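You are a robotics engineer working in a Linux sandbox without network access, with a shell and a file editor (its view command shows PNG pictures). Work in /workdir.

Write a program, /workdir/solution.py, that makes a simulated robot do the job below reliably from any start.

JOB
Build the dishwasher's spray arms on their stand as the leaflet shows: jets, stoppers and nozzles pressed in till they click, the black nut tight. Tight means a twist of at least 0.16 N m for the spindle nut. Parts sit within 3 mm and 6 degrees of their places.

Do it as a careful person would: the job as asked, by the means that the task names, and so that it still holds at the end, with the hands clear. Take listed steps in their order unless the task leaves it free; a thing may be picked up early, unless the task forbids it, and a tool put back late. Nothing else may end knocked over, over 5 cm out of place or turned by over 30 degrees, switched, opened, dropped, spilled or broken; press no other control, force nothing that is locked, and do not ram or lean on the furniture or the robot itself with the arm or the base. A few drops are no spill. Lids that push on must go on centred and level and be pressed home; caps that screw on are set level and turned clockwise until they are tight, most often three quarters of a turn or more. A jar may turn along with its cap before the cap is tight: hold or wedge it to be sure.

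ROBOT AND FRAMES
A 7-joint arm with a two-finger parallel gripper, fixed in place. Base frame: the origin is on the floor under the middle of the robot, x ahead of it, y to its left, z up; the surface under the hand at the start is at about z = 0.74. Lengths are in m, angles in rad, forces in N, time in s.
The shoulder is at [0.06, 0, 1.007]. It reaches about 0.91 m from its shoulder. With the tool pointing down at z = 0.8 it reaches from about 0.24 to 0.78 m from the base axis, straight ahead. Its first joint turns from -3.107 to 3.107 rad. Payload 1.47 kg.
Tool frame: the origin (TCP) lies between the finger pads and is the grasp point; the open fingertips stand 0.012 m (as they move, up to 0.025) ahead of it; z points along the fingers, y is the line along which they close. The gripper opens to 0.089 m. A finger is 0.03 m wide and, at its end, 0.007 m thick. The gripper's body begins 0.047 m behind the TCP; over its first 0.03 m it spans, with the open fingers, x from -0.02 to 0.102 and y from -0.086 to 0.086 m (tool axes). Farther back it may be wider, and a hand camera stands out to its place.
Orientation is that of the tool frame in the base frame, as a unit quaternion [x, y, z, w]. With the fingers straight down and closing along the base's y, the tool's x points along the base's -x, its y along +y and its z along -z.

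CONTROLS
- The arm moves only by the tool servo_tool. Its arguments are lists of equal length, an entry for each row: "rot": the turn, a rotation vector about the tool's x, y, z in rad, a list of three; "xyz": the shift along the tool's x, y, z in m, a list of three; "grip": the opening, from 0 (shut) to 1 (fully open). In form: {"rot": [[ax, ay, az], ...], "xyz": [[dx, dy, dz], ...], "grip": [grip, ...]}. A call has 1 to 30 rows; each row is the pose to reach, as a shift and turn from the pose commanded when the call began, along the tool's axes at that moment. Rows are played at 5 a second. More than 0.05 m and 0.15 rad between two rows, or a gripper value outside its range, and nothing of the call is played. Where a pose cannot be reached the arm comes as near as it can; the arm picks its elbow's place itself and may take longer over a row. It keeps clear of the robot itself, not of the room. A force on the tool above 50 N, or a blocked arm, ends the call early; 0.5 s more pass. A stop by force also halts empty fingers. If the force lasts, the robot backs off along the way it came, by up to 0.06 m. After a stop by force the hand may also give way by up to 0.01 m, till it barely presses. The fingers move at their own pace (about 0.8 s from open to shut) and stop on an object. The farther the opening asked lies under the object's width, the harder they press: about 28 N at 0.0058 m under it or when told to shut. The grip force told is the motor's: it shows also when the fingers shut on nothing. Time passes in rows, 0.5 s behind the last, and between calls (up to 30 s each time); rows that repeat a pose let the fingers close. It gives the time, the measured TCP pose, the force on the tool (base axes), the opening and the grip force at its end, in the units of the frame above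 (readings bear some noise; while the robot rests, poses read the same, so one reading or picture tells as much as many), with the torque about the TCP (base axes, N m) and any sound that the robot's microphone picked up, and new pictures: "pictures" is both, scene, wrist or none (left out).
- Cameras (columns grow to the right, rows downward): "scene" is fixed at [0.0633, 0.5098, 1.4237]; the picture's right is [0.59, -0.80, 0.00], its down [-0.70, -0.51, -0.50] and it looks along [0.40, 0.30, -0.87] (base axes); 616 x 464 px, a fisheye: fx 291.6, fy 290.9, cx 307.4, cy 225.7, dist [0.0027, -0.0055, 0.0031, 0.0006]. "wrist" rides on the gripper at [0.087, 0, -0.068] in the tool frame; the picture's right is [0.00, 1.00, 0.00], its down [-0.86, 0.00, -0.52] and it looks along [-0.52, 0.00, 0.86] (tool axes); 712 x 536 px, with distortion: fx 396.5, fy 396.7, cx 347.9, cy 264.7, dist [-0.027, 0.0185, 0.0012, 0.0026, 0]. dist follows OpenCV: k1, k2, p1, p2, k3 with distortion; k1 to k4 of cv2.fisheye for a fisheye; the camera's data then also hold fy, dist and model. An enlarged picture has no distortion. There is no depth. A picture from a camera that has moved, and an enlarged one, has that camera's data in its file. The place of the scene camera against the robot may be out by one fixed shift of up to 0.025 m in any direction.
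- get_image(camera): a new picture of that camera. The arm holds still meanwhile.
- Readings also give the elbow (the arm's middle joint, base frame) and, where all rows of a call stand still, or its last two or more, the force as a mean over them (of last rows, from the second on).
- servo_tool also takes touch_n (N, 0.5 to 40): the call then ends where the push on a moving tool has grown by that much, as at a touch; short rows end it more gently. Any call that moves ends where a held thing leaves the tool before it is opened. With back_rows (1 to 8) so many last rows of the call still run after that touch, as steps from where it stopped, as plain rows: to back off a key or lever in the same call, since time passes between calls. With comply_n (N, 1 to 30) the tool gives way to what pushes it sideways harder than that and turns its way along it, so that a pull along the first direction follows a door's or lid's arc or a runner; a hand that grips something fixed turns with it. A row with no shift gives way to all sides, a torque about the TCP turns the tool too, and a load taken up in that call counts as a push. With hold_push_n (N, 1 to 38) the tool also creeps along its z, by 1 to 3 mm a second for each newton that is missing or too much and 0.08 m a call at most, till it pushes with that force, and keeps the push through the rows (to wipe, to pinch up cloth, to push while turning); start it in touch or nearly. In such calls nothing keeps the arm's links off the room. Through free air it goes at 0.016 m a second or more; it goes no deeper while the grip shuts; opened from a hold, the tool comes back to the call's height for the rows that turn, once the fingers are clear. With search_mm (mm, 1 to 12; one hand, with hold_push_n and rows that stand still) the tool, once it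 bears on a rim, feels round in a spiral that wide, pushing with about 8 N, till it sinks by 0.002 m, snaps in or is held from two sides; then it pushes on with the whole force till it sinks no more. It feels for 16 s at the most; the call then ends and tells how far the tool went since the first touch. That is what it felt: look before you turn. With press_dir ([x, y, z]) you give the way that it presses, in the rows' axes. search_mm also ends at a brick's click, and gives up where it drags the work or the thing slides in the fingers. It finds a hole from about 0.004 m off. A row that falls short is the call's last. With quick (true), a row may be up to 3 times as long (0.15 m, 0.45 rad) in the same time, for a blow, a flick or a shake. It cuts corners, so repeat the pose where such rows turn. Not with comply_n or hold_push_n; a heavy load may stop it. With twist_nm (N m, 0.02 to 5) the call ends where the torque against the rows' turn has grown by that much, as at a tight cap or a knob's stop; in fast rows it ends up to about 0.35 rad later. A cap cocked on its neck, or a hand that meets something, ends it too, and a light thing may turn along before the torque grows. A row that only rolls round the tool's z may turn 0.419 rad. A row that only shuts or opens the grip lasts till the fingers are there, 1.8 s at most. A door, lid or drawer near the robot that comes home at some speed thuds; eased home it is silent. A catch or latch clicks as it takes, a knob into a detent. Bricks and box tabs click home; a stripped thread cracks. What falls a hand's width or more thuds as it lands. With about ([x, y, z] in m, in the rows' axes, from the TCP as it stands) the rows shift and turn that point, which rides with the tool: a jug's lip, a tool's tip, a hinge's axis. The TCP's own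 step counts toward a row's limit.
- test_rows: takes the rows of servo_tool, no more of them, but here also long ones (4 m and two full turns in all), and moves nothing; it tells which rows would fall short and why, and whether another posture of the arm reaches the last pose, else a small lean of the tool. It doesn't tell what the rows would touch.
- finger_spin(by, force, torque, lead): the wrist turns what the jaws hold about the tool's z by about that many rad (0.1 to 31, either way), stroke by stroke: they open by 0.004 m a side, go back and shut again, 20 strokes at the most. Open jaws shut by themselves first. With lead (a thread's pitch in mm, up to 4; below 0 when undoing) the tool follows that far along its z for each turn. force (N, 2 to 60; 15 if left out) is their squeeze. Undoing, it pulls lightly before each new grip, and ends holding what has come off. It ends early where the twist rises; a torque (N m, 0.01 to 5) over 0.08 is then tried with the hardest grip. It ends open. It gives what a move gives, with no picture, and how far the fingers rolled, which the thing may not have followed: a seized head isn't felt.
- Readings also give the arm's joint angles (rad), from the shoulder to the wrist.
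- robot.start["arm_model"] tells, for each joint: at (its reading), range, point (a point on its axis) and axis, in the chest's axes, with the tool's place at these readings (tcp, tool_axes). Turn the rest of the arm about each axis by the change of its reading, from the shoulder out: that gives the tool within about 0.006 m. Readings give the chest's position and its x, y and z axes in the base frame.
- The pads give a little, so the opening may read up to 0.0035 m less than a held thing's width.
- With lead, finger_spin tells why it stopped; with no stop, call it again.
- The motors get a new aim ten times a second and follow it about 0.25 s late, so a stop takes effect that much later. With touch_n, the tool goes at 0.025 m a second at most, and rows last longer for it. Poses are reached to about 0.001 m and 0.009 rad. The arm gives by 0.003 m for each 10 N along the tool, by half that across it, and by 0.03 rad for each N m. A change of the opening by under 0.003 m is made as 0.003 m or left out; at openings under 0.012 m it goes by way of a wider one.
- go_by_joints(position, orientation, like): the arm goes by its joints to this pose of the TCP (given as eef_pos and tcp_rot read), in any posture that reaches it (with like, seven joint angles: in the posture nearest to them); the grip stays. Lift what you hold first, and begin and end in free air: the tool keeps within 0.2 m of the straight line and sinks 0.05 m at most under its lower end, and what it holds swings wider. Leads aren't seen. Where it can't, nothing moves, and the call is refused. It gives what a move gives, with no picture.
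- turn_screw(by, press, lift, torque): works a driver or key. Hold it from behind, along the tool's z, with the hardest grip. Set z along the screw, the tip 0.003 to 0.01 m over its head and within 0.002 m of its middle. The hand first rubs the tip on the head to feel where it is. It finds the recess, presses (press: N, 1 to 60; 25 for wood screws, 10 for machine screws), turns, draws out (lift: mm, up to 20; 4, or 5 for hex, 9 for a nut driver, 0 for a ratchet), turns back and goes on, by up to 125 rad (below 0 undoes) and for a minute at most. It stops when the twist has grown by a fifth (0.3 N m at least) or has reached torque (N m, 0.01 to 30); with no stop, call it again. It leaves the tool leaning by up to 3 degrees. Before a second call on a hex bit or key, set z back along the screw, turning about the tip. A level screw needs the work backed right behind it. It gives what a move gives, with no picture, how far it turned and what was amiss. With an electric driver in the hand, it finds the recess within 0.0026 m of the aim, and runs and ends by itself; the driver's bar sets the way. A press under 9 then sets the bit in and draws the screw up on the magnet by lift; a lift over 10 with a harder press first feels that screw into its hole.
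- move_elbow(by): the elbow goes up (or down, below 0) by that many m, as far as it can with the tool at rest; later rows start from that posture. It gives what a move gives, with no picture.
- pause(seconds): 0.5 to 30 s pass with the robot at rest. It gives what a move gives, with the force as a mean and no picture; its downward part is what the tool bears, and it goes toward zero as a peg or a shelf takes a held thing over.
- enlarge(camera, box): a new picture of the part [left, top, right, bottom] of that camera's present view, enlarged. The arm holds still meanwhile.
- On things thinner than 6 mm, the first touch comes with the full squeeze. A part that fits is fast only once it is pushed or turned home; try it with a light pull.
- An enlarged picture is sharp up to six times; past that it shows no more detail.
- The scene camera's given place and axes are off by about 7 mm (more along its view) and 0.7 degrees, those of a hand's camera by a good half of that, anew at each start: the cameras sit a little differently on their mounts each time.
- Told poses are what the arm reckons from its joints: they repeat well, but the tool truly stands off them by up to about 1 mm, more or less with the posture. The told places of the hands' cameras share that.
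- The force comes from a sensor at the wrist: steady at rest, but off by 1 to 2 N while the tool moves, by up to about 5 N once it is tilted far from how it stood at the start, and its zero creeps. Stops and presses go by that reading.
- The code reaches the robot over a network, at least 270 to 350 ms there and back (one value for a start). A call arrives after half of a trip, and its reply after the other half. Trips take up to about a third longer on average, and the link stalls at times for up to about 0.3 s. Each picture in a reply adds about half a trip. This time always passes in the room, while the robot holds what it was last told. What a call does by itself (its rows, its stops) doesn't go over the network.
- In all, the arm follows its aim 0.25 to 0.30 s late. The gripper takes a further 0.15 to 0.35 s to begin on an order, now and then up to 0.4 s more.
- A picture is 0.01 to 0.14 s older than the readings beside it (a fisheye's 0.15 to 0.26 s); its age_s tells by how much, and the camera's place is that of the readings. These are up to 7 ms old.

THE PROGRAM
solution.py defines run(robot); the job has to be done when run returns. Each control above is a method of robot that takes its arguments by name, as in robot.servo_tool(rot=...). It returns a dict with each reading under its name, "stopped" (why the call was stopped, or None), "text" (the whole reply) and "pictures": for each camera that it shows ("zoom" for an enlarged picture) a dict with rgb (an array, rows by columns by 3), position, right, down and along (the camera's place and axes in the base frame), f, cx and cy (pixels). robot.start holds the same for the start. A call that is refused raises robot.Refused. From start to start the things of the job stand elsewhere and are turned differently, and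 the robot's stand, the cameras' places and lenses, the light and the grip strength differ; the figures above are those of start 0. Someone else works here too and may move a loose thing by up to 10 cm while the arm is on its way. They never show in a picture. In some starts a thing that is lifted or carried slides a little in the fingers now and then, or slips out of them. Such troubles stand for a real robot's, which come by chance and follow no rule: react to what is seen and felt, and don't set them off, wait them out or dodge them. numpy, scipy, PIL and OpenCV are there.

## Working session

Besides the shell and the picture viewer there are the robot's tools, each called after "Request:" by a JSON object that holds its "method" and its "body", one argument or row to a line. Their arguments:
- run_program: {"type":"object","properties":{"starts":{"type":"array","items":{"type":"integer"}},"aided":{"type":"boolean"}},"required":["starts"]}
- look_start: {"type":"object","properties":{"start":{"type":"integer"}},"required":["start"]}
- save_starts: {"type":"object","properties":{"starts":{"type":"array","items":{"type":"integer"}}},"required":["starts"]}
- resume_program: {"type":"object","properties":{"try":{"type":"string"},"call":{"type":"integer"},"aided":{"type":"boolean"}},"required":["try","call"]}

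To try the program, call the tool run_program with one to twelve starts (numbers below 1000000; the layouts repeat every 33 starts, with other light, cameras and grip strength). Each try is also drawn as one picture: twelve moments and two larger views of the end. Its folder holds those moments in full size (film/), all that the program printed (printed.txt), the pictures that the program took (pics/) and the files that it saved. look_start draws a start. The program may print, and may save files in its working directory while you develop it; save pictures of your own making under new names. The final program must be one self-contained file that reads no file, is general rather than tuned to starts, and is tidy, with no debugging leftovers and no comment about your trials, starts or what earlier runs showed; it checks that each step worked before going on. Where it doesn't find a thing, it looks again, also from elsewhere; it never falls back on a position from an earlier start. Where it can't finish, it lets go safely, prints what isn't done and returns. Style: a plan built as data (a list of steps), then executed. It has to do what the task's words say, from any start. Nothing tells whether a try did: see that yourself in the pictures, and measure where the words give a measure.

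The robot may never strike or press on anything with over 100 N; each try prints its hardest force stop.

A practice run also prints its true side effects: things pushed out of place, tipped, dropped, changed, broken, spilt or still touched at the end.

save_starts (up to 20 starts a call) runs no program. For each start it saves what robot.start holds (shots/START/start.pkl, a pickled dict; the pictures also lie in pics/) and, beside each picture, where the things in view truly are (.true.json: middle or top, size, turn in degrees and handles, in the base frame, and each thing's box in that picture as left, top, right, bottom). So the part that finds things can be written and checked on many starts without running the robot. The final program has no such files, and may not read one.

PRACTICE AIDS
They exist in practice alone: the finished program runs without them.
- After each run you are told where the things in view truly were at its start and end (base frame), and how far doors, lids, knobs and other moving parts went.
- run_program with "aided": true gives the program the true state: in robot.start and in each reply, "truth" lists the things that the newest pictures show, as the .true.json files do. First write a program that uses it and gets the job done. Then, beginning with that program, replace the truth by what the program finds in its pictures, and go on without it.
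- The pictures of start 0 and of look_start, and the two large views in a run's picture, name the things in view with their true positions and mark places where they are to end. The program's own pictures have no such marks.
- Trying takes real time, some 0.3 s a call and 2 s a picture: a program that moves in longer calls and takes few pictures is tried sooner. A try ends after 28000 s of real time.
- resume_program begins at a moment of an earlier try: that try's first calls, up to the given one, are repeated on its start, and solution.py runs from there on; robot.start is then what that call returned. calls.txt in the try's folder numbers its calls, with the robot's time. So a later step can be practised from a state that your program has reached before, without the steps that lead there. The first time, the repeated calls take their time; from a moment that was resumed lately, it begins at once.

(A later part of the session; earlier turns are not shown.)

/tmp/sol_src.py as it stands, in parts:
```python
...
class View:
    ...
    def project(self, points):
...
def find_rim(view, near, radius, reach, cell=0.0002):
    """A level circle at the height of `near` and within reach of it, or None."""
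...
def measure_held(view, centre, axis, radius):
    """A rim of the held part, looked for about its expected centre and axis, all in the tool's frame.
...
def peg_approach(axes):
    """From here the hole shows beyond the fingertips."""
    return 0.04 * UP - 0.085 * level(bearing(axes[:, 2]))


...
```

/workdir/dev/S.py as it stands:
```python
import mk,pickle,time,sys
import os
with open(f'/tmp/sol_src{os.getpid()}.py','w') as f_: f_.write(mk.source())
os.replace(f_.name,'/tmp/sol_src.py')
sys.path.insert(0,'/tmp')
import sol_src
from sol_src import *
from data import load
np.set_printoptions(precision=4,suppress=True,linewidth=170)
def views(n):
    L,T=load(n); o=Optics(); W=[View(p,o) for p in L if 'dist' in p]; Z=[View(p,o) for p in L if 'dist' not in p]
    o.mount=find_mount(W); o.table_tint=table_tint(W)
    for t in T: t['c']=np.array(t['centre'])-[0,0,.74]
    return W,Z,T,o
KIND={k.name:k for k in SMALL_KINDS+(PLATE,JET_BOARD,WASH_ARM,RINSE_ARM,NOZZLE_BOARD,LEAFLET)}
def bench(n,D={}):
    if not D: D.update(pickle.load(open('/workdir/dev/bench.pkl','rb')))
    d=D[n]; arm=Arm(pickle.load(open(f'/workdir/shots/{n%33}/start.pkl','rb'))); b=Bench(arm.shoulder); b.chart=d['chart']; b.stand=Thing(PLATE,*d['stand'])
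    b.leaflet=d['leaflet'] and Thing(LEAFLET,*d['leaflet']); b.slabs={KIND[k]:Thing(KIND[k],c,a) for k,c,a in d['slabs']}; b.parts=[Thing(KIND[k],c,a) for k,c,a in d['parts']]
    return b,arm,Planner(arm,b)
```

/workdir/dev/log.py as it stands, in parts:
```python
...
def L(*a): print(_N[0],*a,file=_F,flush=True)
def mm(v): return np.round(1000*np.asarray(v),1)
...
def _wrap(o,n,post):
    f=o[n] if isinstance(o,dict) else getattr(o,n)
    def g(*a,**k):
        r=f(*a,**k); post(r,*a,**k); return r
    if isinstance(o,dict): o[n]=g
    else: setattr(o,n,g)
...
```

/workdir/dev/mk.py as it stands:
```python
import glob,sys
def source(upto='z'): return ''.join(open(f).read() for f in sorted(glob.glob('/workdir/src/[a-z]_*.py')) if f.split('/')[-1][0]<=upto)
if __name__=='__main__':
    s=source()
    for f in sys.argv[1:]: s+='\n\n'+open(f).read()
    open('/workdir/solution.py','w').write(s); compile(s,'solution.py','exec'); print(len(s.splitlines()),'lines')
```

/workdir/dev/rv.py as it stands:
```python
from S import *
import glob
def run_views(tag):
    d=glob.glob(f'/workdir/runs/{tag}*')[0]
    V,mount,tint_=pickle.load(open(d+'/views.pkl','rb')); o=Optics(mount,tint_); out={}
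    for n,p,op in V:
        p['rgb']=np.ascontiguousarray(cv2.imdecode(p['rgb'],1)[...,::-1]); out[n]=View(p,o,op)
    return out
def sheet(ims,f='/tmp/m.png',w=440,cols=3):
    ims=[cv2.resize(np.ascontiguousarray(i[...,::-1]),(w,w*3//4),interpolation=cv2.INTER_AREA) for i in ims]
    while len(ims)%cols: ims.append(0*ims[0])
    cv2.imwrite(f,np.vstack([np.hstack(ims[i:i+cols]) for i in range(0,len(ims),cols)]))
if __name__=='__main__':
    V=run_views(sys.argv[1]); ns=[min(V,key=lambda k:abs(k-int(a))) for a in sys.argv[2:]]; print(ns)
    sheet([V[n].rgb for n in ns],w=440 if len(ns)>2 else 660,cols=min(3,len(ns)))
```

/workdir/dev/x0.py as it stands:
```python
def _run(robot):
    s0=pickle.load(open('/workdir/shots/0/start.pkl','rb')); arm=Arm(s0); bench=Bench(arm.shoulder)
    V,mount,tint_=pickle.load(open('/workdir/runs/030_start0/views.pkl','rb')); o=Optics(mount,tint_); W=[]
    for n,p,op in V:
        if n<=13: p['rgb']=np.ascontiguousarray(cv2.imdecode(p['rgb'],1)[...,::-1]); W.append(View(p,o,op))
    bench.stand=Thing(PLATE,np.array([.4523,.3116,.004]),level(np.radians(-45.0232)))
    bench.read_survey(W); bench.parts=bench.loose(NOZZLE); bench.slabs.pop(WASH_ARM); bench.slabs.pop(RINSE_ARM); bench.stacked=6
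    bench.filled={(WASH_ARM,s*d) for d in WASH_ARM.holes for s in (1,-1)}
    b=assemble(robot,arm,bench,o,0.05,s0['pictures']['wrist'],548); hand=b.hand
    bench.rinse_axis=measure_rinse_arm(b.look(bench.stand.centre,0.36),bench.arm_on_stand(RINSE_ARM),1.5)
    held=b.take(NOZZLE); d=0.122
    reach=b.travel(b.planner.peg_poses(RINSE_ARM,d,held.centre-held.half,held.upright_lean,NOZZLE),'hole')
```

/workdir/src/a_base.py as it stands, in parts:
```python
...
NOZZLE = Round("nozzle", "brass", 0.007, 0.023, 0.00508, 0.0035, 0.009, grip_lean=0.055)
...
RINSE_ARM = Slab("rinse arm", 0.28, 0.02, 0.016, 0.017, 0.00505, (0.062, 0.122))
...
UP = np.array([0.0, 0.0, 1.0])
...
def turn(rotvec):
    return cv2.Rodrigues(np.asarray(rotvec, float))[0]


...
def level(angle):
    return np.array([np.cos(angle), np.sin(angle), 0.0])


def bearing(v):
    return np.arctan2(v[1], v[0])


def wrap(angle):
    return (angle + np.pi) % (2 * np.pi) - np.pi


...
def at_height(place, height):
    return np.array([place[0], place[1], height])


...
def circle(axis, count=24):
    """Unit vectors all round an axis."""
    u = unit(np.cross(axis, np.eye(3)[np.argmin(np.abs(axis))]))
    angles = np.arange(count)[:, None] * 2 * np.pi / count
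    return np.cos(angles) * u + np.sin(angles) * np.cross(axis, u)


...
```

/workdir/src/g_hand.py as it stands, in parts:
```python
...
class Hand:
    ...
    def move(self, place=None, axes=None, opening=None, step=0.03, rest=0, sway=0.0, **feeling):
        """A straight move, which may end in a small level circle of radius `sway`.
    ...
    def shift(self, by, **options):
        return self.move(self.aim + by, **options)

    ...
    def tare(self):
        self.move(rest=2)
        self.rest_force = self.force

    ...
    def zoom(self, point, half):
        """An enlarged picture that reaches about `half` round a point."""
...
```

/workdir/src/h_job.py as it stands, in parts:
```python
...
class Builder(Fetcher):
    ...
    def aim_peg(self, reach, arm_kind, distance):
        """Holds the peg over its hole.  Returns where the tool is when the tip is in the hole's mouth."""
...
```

```bash
cd /workdir/runs/032_start0; grep -E "EXP|END|MISHAP|Error" log.txt | cut -c1-260
```

```text
566 EXP 0.0007 0 0 arm 0.006
568 EXP   tip [0.  0.2 2.9] F [0. 0. 0.]
569 EXP       [('rinse arm', [0.453, 0.312, 0.831], None), ('rinse nozzle', [0.721, -0.045, 0.747], None), ('rinse nozzle', [0.424, 0.099, 0.747], None), ('rinse nozzle', [0.539, 0.399, 0.854], None), ('rinse nozzle', [0.765, 0.121, 0.747], None)]
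570 EXP   tip [-0.3  0.2 -3.8] F [0.2 0.2 0.1]
571 EXP       [('rinse arm', [0.453, 0.311, 0.831], None), ('rinse nozzle', [0.721, -0.045, 0.747], None), ('rinse nozzle', [0.424, 0.099, 0.747], None), ('rinse nozzle', [0.539, 0.399, 0.847], None), ('rinse nozzle', [0.765, 0.121, 0.747], None)]
572 EXP   tip [-0.2  0.3 -9.6] F [-1.6  0.4  4.9]
573 EXP       [('rinse arm', [0.452, 0.311, 0.832], None), ('rinse nozzle', [0.721, -0.045, 0.747], None), ('rinse nozzle', [0.424, 0.099, 0.747], None), ('rinse nozzle', [0.539, 0.398, 0.841], None), ('rinse nozzle', [0.765, 0.121, 0.747], None)]
579 EXP 0.0007 0 0 arm 0.045
581 EXP   tip [-1.7  0.3  2.9] F [0. 0. 0.]
582 EXP       [('rinse arm', [0.452, 0.311, 0.831], None), ('rinse nozzle', [0.721, -0.045, 0.747], None), ('rinse nozzle', [0.424, 0.099, 0.747], None), ('rinse nozzle', [0.534, 0.4, 0.854], None), ('rinse nozzle', [0.765, 0.121, 0.747], None)]
583 EXP   tip [-0.7  0.2 -3.9] F [1.9 0.2 0.2]
584 EXP       [('rinse arm', [0.452, 0.311, 0.831], None), ('rinse nozzle', [0.721, -0.045, 0.747], None), ('rinse nozzle', [0.424, 0.099, 0.747], None), ('rinse nozzle', [0.535, 0.401, 0.847], None), ('rinse nozzle', [0.765, 0.121, 0.747], None)]
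585 EXP   tip [ -0.5   0.3 -10.1] F [2.5 0.1 3.3]
586 EXP       [('rinse arm', [0.452, 0.311, 0.832], None), ('rinse nozzle', [0.721, -0.045, 0.747], None), ('rinse nozzle', [0.424, 0.099, 0.747], None), ('rinse nozzle', [0.535, 0.401, 0.841], None), ('rinse nozzle', [0.765, 0.121, 0.747], None)]
592 EXP 0.03 0 0 arm 0.07
594 EXP   tip [-0.4  0.2  3. ] F [0. 0. 0.]
595 EXP       [('rinse arm', [0.452, 0.311, 0.831], None), ('rinse nozzle', [0.721, -0.045, 0.747], None), ('rinse nozzle', [0.424, 0.099, 0.747], None), ('rinse nozzle', [0.533, 0.403, 0.854], None), ('rinse nozzle', [0.765, 0.121, 0.747], None)]
596 EXP   tip [-0.4  0.3 -4.1] F [0.1 0.2 0. ]
597 EXP       [('rinse arm', [0.452, 0.311, 0.831], None), ('rinse nozzle', [0.721, -0.045, 0.747], None), ('rinse nozzle', [0.424, 0.099, 0.747], None), ('rinse nozzle', [0.533, 0.403, 0.847], None), ('rinse nozzle', [0.765, 0.121, 0.747], None)]
598 EXP   tip [-0.6  0.5 -9. ] F [-2.4  0.5  4.7]
599 EXP       [('rinse arm', [0.452, 0.311, 0.832], None), ('rinse nozzle', [0.721, -0.045, 0.747], None), ('rinse nozzle', [0.424, 0.099, 0.747], None), ('rinse nozzle', [0.533, 0.403, 0.842], None), ('rinse nozzle', [0.765, 0.121, 0.747], None)]
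605 EXP 0.0007 0 -1.5 arm 0.017
607 EXP   tip [-0.4 -1.5  3.5] F [0. 0. 0.]
608 EXP       [('rinse arm', [0.452, 0.311, 0.831], None), ('rinse nozzle', [0.721, -0.045, 0.747], None), ('rinse nozzle', [0.424, 0.099, 0.747], None), ('rinse nozzle', [0.536, 0.4, 0.854], None), ('rinse nozzle', [0.765, 0.121, 0.747], None)]
609 EXP   tip [-0.2 -1.4 -3.8] F [0.1 0.1 0. ]
610 EXP       [('rinse arm', [0.453, 0.311, 0.831], None), ('rinse nozzle', [0.721, -0.045, 0.747], None), ('rinse nozzle', [0.424, 0.099, 0.747], None), ('rinse nozzle', [0.536, 0.4, 0.847], None), ('rinse nozzle', [0.765, 0.121, 0.747], None)]
611 EXP   tip [-0.3 -1.1 -9.1] F [-1.6  0.3  4.7]
612 EXP       [('rinse arm', [0.452, 0.311, 0.832], None), ('rinse nozzle', [0.721, -0.045, 0.747], None), ('rinse nozzle', [0.424, 0.099, 0.747], None), ('rinse nozzle', [0.537, 0.399, 0.842], None), ('rinse nozzle', [0.765, 0.121, 0.747], None)]
618 EXP 0.0007 0 1.5 arm 0.084
620 EXP   tip [-0.5  1.3  2.8] F [0. 0. 0.]
621 EXP       [('rinse arm', [0.452, 0.311, 0.831], None), ('rinse nozzle', [0.721, -0.045, 0.747], None), ('rinse nozzle', [0.424, 0.099, 0.747], None), ('rinse nozzle', [0.532, 0.403, 0.854], None), ('rinse nozzle', [0.765, 0.121, 0.747], None)]
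622 EXP   tip [-0.6  1.3 -4.3] F [ 0.8 -0.5  0.3]
623 EXP       [('rinse arm', [0.452, 0.311, 0.831], None), ('rinse nozzle', [0.721, -0.045, 0.747], None), ('rinse nozzle', [0.424, 0.099, 0.747], None), ('rinse nozzle', [0.532, 0.403, 0.847], None), ('rinse nozzle', [0.765, 0.121, 0.747], None)]
624 EXP   tip [ -0.5   1.8 -10.2] F [-0.8 -0.3  3.9]
625 EXP       [('rinse arm', [0.452, 0.311, 0.832], None), ('rinse nozzle', [0.721, -0.045, 0.747], None), ('rinse nozzle', [0.424, 0.099, 0.747], None), ('rinse nozzle', [0.533, 0.403, 0.841], None), ('rinse nozzle', [0.765, 0.121, 0.747], None)]
631 EXP 0.0007 1.5 0 arm 0.07
633 EXP   tip [ 0.6 -0.6  3.3] F [0. 0. 0.]
634 EXP       [('rinse arm', [0.452, 0.311, 0.831], None), ('rinse nozzle', [0.721, -0.045, 0.747], None), ('rinse nozzle', [0.424, 0.099, 0.747], None), ('rinse nozzle', [0.533, 0.404, 0.854], None), ('rinse nozzle', [0.765, 0.121, 0.747], None)]
635 EXP   tip [ 0.3 -0.3 -3.3] F [-0.1  0.1  0.3]
636 EXP       [('rinse arm', [0.453, 0.311, 0.831], None), ('rinse nozzle', [0.721, -0.045, 0.747], None), ('rinse nozzle', [0.424, 0.099, 0.747], None), ('rinse nozzle', [0.533, 0.404, 0.848], None), ('rinse nozzle', [0.765, 0.121, 0.747], None)]
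637 EXP   tip [  0.3  -0.5 -11. ] F [ 0.1 -0.2  0.1]
638 EXP       [('rinse arm', [0.453, 0.311, 0.831], None), ('rinse nozzle', [0.721, -0.045, 0.747], None), ('rinse nozzle', [0.424, 0.099, 0.747], None), ('rinse nozzle', [0.533, 0.404, 0.84], None), ('rinse nozzle', [0.765, 0.121, 0.747], None)]
644 EXP 0.0007 -1.5 0 arm 0.218
646 EXP   tip [-2.4  0.4  2.5] F [0. 0. 0.]
647 EXP       [('rinse arm', [0.453, 0.311, 0.831], None), ('rinse nozzle', [0.721, -0.045, 0.747], None), ('rinse nozzle', [0.424, 0.099, 0.747], None), ('rinse nozzle', [0.517, 0.413, 0.853], None), ('rinse nozzle', [0.765, 0.121, 0.747], None)]
648 EXP   tip [-1.9 -0.1 -3.9] F [-0.1  0.1  0.2]
649 EXP       [('rinse arm', [0.453, 0.311, 0.831], None), ('rinse nozzle', [0.721, -0.045, 0.747], None), ('rinse nozzle', [0.424, 0.099, 0.747], None), ('rinse nozzle', [0.517, 0.413, 0.847], None), ('rinse nozzle', [0.765, 0.121, 0.747], None)]
650 EXP   tip [-1.8  0.7 -8.9] F [-1.5 -0.   6.2]
651 EXP       [('rinse arm', [0.453, 0.311, 0.832], None), ('rinse nozzle', [0.721, -0.045, 0.747], None), ('rinse nozzle', [0.424, 0.099, 0.747], None), ('rinse nozzle', [0.518, 0.413, 0.842], None), ('rinse nozzle', [0.765, 0.121, 0.747], None)]
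653 END 231s cpu 10 {'go_by_joints': 9, 'servo_tool': 164, 'get_image': 2, 'enlarge': 47}
```

```bash
cd /workdir/dev; export OMP_NUM_THREADS=1; python3 rv.py 032 566 569 571 573 582 584 634 636 638
```

```text
[566, 569, 571, 573, 582, 584, 634, 636, 638]
```

View /tmp/m.png

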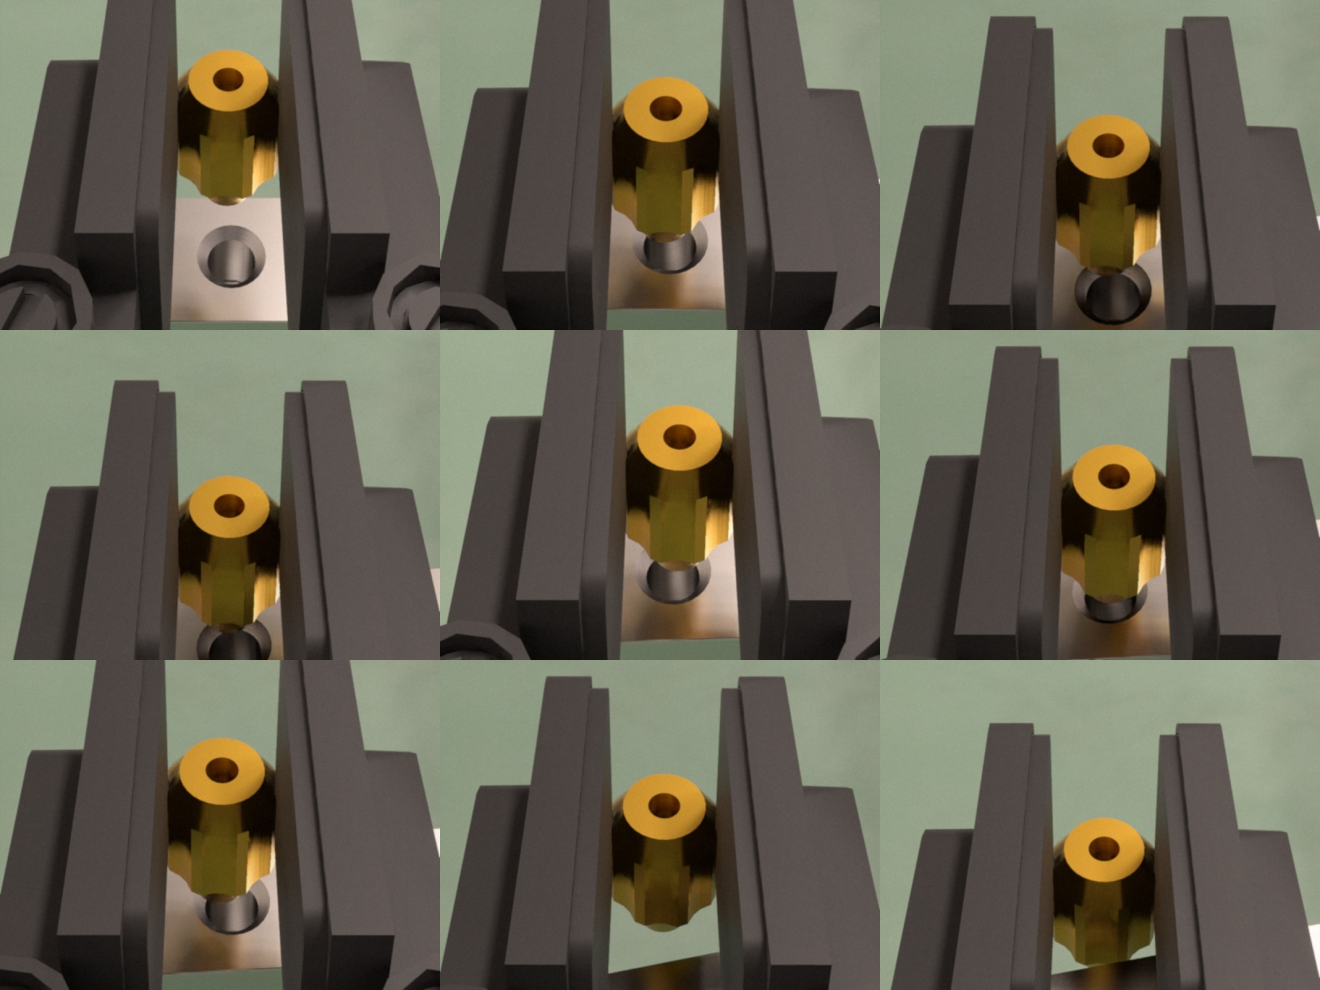

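```bash
cd /workdir/dev; export OMP_NUM_THREADS=1; cat > o1.py <<'EOF'
from rv import *
V=run_views('032'); ims=[]
for n in (566,569,584,586,623,625):
    v=V[n]; tcp,ax=v.tool; r=measure_held(v,np.array([.0077,0,.0214]),np.array([.998,0,.055]),NOZZLE.face)
    top=tcp+ax@r[0]; a=ax@r[1]; tip=top-a*.023
    im=cv2.resize(v.rgb,None,fx=2,fy=2,interpolation=cv2.INTER_CUBIC); im=np.uint8(255*(im/255.)**.6)
    def dr(c,rad,col):
        for p in v.project(c+rad*circle(a,40)): cv2.circle(im,tuple(np.int32(np.round(p*2+.5))),1,col,-1)
    dr(top,.00508,(255,0,0)); dr(tip,.0023,(0,0,255)); dr(tip+.002*a,.0035,(0,255,0)); dr(tip+.009*a,.007,(255,0,255))
    h=find_rim(v,at_height(tip,.099),.00505,.003); print(n,tip*1000,r[1],None if h is None else (h-tip)*1000)
    if h is not None: dr(h,.00505,(255,255,0))
    c=np.int32(v.project(tip+.004*a)*2); im=cv2.copyMakeBorder(im,300,300,300,300,0); ims.append(im[c[1]+120:c[1]+480,c[0]+60:c[0]+540])
sheet(ims)
EOF
python3 o1.py
```

```text
566 [539.2078 399.2945 114.2931] [ 0.9984  0.0032 -0.0475] [ -0.5526  -0.4069 -15.2931]
569 [538.8714 399.4996 101.7601] [ 0.9984  0.0034 -0.0486] [-0.4656 -0.5265 -2.7601]
584 [535.174  401.3348  95.0239] [ 0.9961  0.0134 -0.0819] None
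586 [535.2395 401.2942  88.8085] [ 0.9961  0.0128 -0.0824] None
623 [532.5674 403.7546  94.9272] [ 0.9972  0.0089 -0.0682] [ 0.0372 -0.0961  4.0728]
625 [532.9819 403.2212  88.8217] [ 0.9973  0.0085 -0.0672] None
```

View /tmp/m.png

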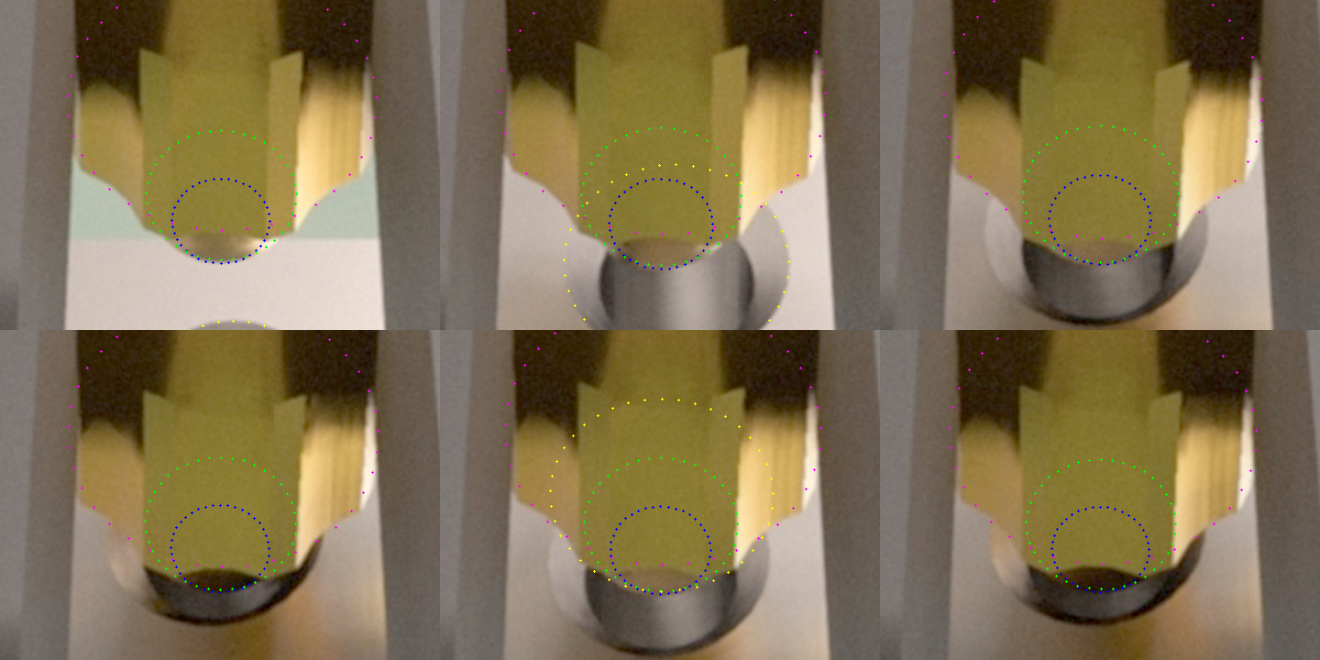

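```bash
cd /workdir/dev; cat x0.py > x3.py; cat >> x3.py <<'EOF'
    for roll,side,across in [(.07,-1,0),(.07,1,0),(0,-1,0),(.07,-1,1),(.07,-1,-1),(.07,-1,2),(.07,-1,-2)]:
        mouth=b.aim_peg(reach,RINSE_ARM,d); tcp,ax=_LV[0].tool; loc=held.centre-held.half; hole=mouth-hand.aim+tcp+ax@loc
        out=level(bearing(hole-bench.stand.centre)); bench.rinse_axis=out; fwd=level(bearing(hand.axes[:,2])); B=np.array([out,fwd,UP])
        axes=turn(roll*np.cross(UP,out))@hand.aim_axes; mouth=hole-axes@loc+.001*(side*6*out+across*fwd); L('EXP',roll,side,across,'arm',round(wrap(bearing(out)-bearing(bench.stand.across)),3))
        def rep(pic=False):
            L('EXP   tip',mm(B@(hand.place+hand.axes@loc-hole)),'F',(B@hand.push).round(1))
            if pic: hand.zoom(hand.place+hand.axes@loc+.006*UP,.02)
        hand.move(mouth+.003*UP,axes); hand.tare()
        hand.move(mouth-(.0105+.0004*side)*UP,step=.002,rest=2); rep(True)
        for dd in (3,1.5,1.5,1.5,1.5):
            hand.shift(-side*.001*dd*(out-.07*UP),step=.001,rest=2); rep()
        hand.shift(.00015*hand.push*[1,1,0]-.003*UP,rest=2); rep(True)
        hand.shift(.00015*hand.push*[1,1,0],rest=2)
        hand.move(at_height(hand.aim,mouth[2]+.004),step=.001); hand.move(reach.place+peg_approach(reach.axes),reach.axes)
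_LV=[None]
_wrap(Hand,'zoom',lambda r,*a:_LV.__setitem__(0,r))
EOF
python3 mk.py log.py x3.py
```

```text
2064 lines
```

Request:
{"method": "resume_program", "body": {
  "try": "030_start0",
  "call": 548
}}

```text
start 0: the program ran to its end; ended at 1300 s after 140 calls; force stops 0; side effects: wa nozzle2 is still touched; picture: runs/033_start0/film.png
truly, at the start (base frame, m): bearing ring middle [0.57, 0.134, 0.744], turned 30.0 degrees; wash arm middle [0.553, 0.374, 0.749], turned 138.0 degrees; spacer middle [0.778, 0.053, 0.753], turned -165.0 degrees; rinse arm middle [0.358, 0.278, 0.748], turned -39.0 degrees; bearing ring middle [0.676, -0.085, 0.744], turned -159.0 degrees; wash jet middle [0.363, 0.656, 0.749], turned 111.0 degrees; wash jet middle [0.424, 0.636, 0.748], turned 148.0 degrees; wash jet middle [0.481, 0.358, 0.748], turned 26.0 degrees; wash jet middle [0.121, 0.415, 0.748], turned 146.0 degrees; wash jet middle [0.4, 0.37, 0.756], turned -100.0 degrees; wash jet middle [0.419, 0.544, 0.748], turned 75.0 degrees; flush stopper middle [0.208, 0.682, 0.748], turned -154.0 degrees; flush stopper middle [0.383, 0.452, 0.748], turned -178.0 degrees; rinse nozzle middle [0.721, -0.045, 0.747], turned 98.0 degrees; rinse nozzle middle [0.424, 0.099, 0.747], turned -21.0 degrees; rinse nozzle middle [0.73, 0.212, 0.747], turned -33.0 degrees
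truly, at the end (base frame, m): wash arm middle [0.452, 0.311, 0.788], turned -45.0 degrees; spacer middle [0.453, 0.311, 0.81], turned -128.0 degrees; rinse arm middle [0.452, 0.311, 0.831], turned -130.0 degrees; bearing ring middle [0.452, 0.311, 0.843], turned -104.0 degrees; wash jet middle [0.544, 0.219, 0.801], turned -145.0 degrees; wash jet middle [0.36, 0.403, 0.801], turned 158.0 degrees; wash jet middle [0.516, 0.247, 0.801], turned -95.0 degrees; wash jet middle [0.389, 0.375, 0.801], turned 179.0 degrees; wash jet middle [0.417, 0.346, 0.801], turned 163.0 degrees; wash jet middle [0.487, 0.275, 0.801], turned -101.0 degrees; flush stopper middle [0.572, 0.191, 0.801], turned -152.0 degrees; rinse nozzle middle [0.721, -0.045, 0.747], turned 98.0 degrees; rinse nozzle middle [0.424, 0.099, 0.747], turned -21.0 degrees; rinse nozzle middle [0.479, 0.458, 0.883], turned 124.0 degrees; rinse nozzle middle [0.765, 0.121, 0.747], turned -88.0 degrees; spindle nut middle [0.452, 0.311, 0.859], turned 30.0 degrees
```

```bash
cd /workdir/runs/033_start0; grep -E "EXP|END|MISHAP|Error|snap" log.txt | cut -c1-260
```

```text
566 EXP 0.07 -1 0 arm 0.006
569 EXP   tip [-5.9 -0.1 -8.2] F [-1.2 -0.2  3.4]
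571 EXP   tip [-2.2 -0.3 -9.9] F [1.8 0.  2.5]
572 EXP   tip [-1.4 -0.  -9.5] F [0.6 0.  2.3]
573 EXP   tip [-1.1  0.3 -9.8] F [-2.1 -0.1  2.8]
574 EXP   tip [-0.9  0.6 -9.9] F [-5.2 -0.1  3. ]
575 EXP   tip [ -0.5   0.8 -10.2] F [-8.3 -0.2  4. ]
576 EXP   tip [ -0.4   0.8 -11.4] F [-7.  -0.4  6.6]
584 EXP 0.07 1 0 arm 0.01
587 EXP   tip [ 6.5  0.4 -9. ] F [-1.  -0.1  3.1]
589 EXP   tip [ 4.7 -0.  -9.2] F [ 2.5 -0.1  3.1]
590 EXP   tip [  0.6   0.  -10.1] F [-2.5 -0.1  3.3]
591 EXP   tip [ 0.5  0.  -9.7] F [-1.  -0.1  2. ]
592 EXP   tip [ 0.2 -0.5 -9.6] F [3.  0.  1.6]
593 EXP   tip [-0.3 -0.7 -9.1] F [6.7 0.1 1.4]
594 EXP   tip [  0.   -0.1 -10.9] F [ 3.4 -0.3  4.3]
602 EXP 0 -1 0 arm 0.069
605 EXP   tip [-5.6  0.9 -8. ] F [-1.1  0.1  3.6]
607 EXP   tip [-0.8 -0.1 -9.1] F [2.8 0.  2.6]
608 EXP   tip [-0.6 -0.1 -9.5] F [1.  0.1 2.4]
609 EXP   tip [ -0.8   0.3 -10. ] F [-1.8 -0.1  3.1]
610 EXP   tip [ -0.5   0.4 -10.2] F [-4.2  0.1  3.3]
611 EXP   tip [  0.1   0.8 -10.3] F [-8.1  0.2  4.1]
612 EXP   tip [  0.1   1.1 -11.4] F [-7.1  0.2  7. ]
620 EXP 0.07 -1 1 arm 0.101
623 EXP   tip [-5.8  2.4 -8. ] F [-1.   0.3  3.5]
625 EXP   tip [-3.4  2.2 -8.8] F [-2.2  0.2  3.9]
626 EXP   tip [-0.7  1.  -9.2] F [ 2.4 -0.3  2.7]
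627 EXP   tip [ -0.4   1.5 -10.2] F [-0.8 -0.1  3.2]
628 EXP   tip [ -0.3   1.6 -10.3] F [-3.6  0.3  3.2]
629 EXP   tip [ -0.3   2.1 -10.5] F [-6.4  0.3  3.4]
630 EXP   tip [  0.    2.  -11.6] F [-6.8  0.4  6.4]
638 EXP 0.07 -1 -1 arm 0.092
641 EXP   tip [-5.4  0.5 -8.2] F [-1.2 -0.1  3.8]
643 EXP   tip [-3.5  0.2 -8.7] F [-2.3  0.1  4.5]
644 EXP   tip [-0.3 -0.6 -9.7] F [ 0.8 -0.   3. ]
645 EXP   tip [ -0.4  -0.3 -10. ] F [-2.   0.1  3.1]
646 EXP   tip [ -0.2  -0.1 -10.5] F [-4.9  0.4  3.7]
647 EXP   tip [  0.4   0.5 -10.5] F [-7.4  0.4  3.5]
648 EXP   tip [  0.2   0.4 -11. ] F [-7.2  0.5  6.3]
656 EXP 0.07 -1 2 arm 0.097
659 EXP   tip [-5.3  3.3 -8.2] F [-0.9  0.1  3.7]
661 EXP   tip [-3.1  2.8 -8.5] F [-2.2  0.6  4. ]
662 EXP   tip [-0.1  2.2 -9.7] F [ 1.1 -0.1  2.9]
663 EXP   tip [-0.1  2.8 -9.9] F [-2.2  0.4  3. ]
664 EXP   tip [  0.1   3.1 -10.3] F [-5.   0.6  3.5]
665 EXP   tip [  0.4   3.5 -10.4] F [-7.9  0.6  4.1]
666 EXP   tip [  0.    3.1 -11.1] F [-4.7  0.6  6.3]
674 EXP 0.07 -1 -2 arm 0.08
677 EXP   tip [-5.4 -0.9 -7.9] F [-1.8  0.5  3.9]
679 EXP   tip [-3.4 -0.9 -8.6] F [-2.3  0.6  4.5]
680 EXP   tip [-0.7 -1.1 -9.4] F [ 0.1 -0.1  2.7]
681 EXP   tip [-0.5 -1.4 -9.8] F [-2.9  0.4  3.2]
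682 EXP   tip [ -0.2  -1.2 -10.2] F [-5.   0.5  4.1]
683 EXP   tip [  0.1  -0.5 -10.3] F [-8.7  0.9  4. ]
684 EXP   tip [  0.1  -0.1 -11.2] F [-7.7  0.8  7.2]
688 END 373s cpu 8 {'go_by_joints': 9, 'servo_tool': 312, 'get_image': 2, 'enlarge': 42}
```

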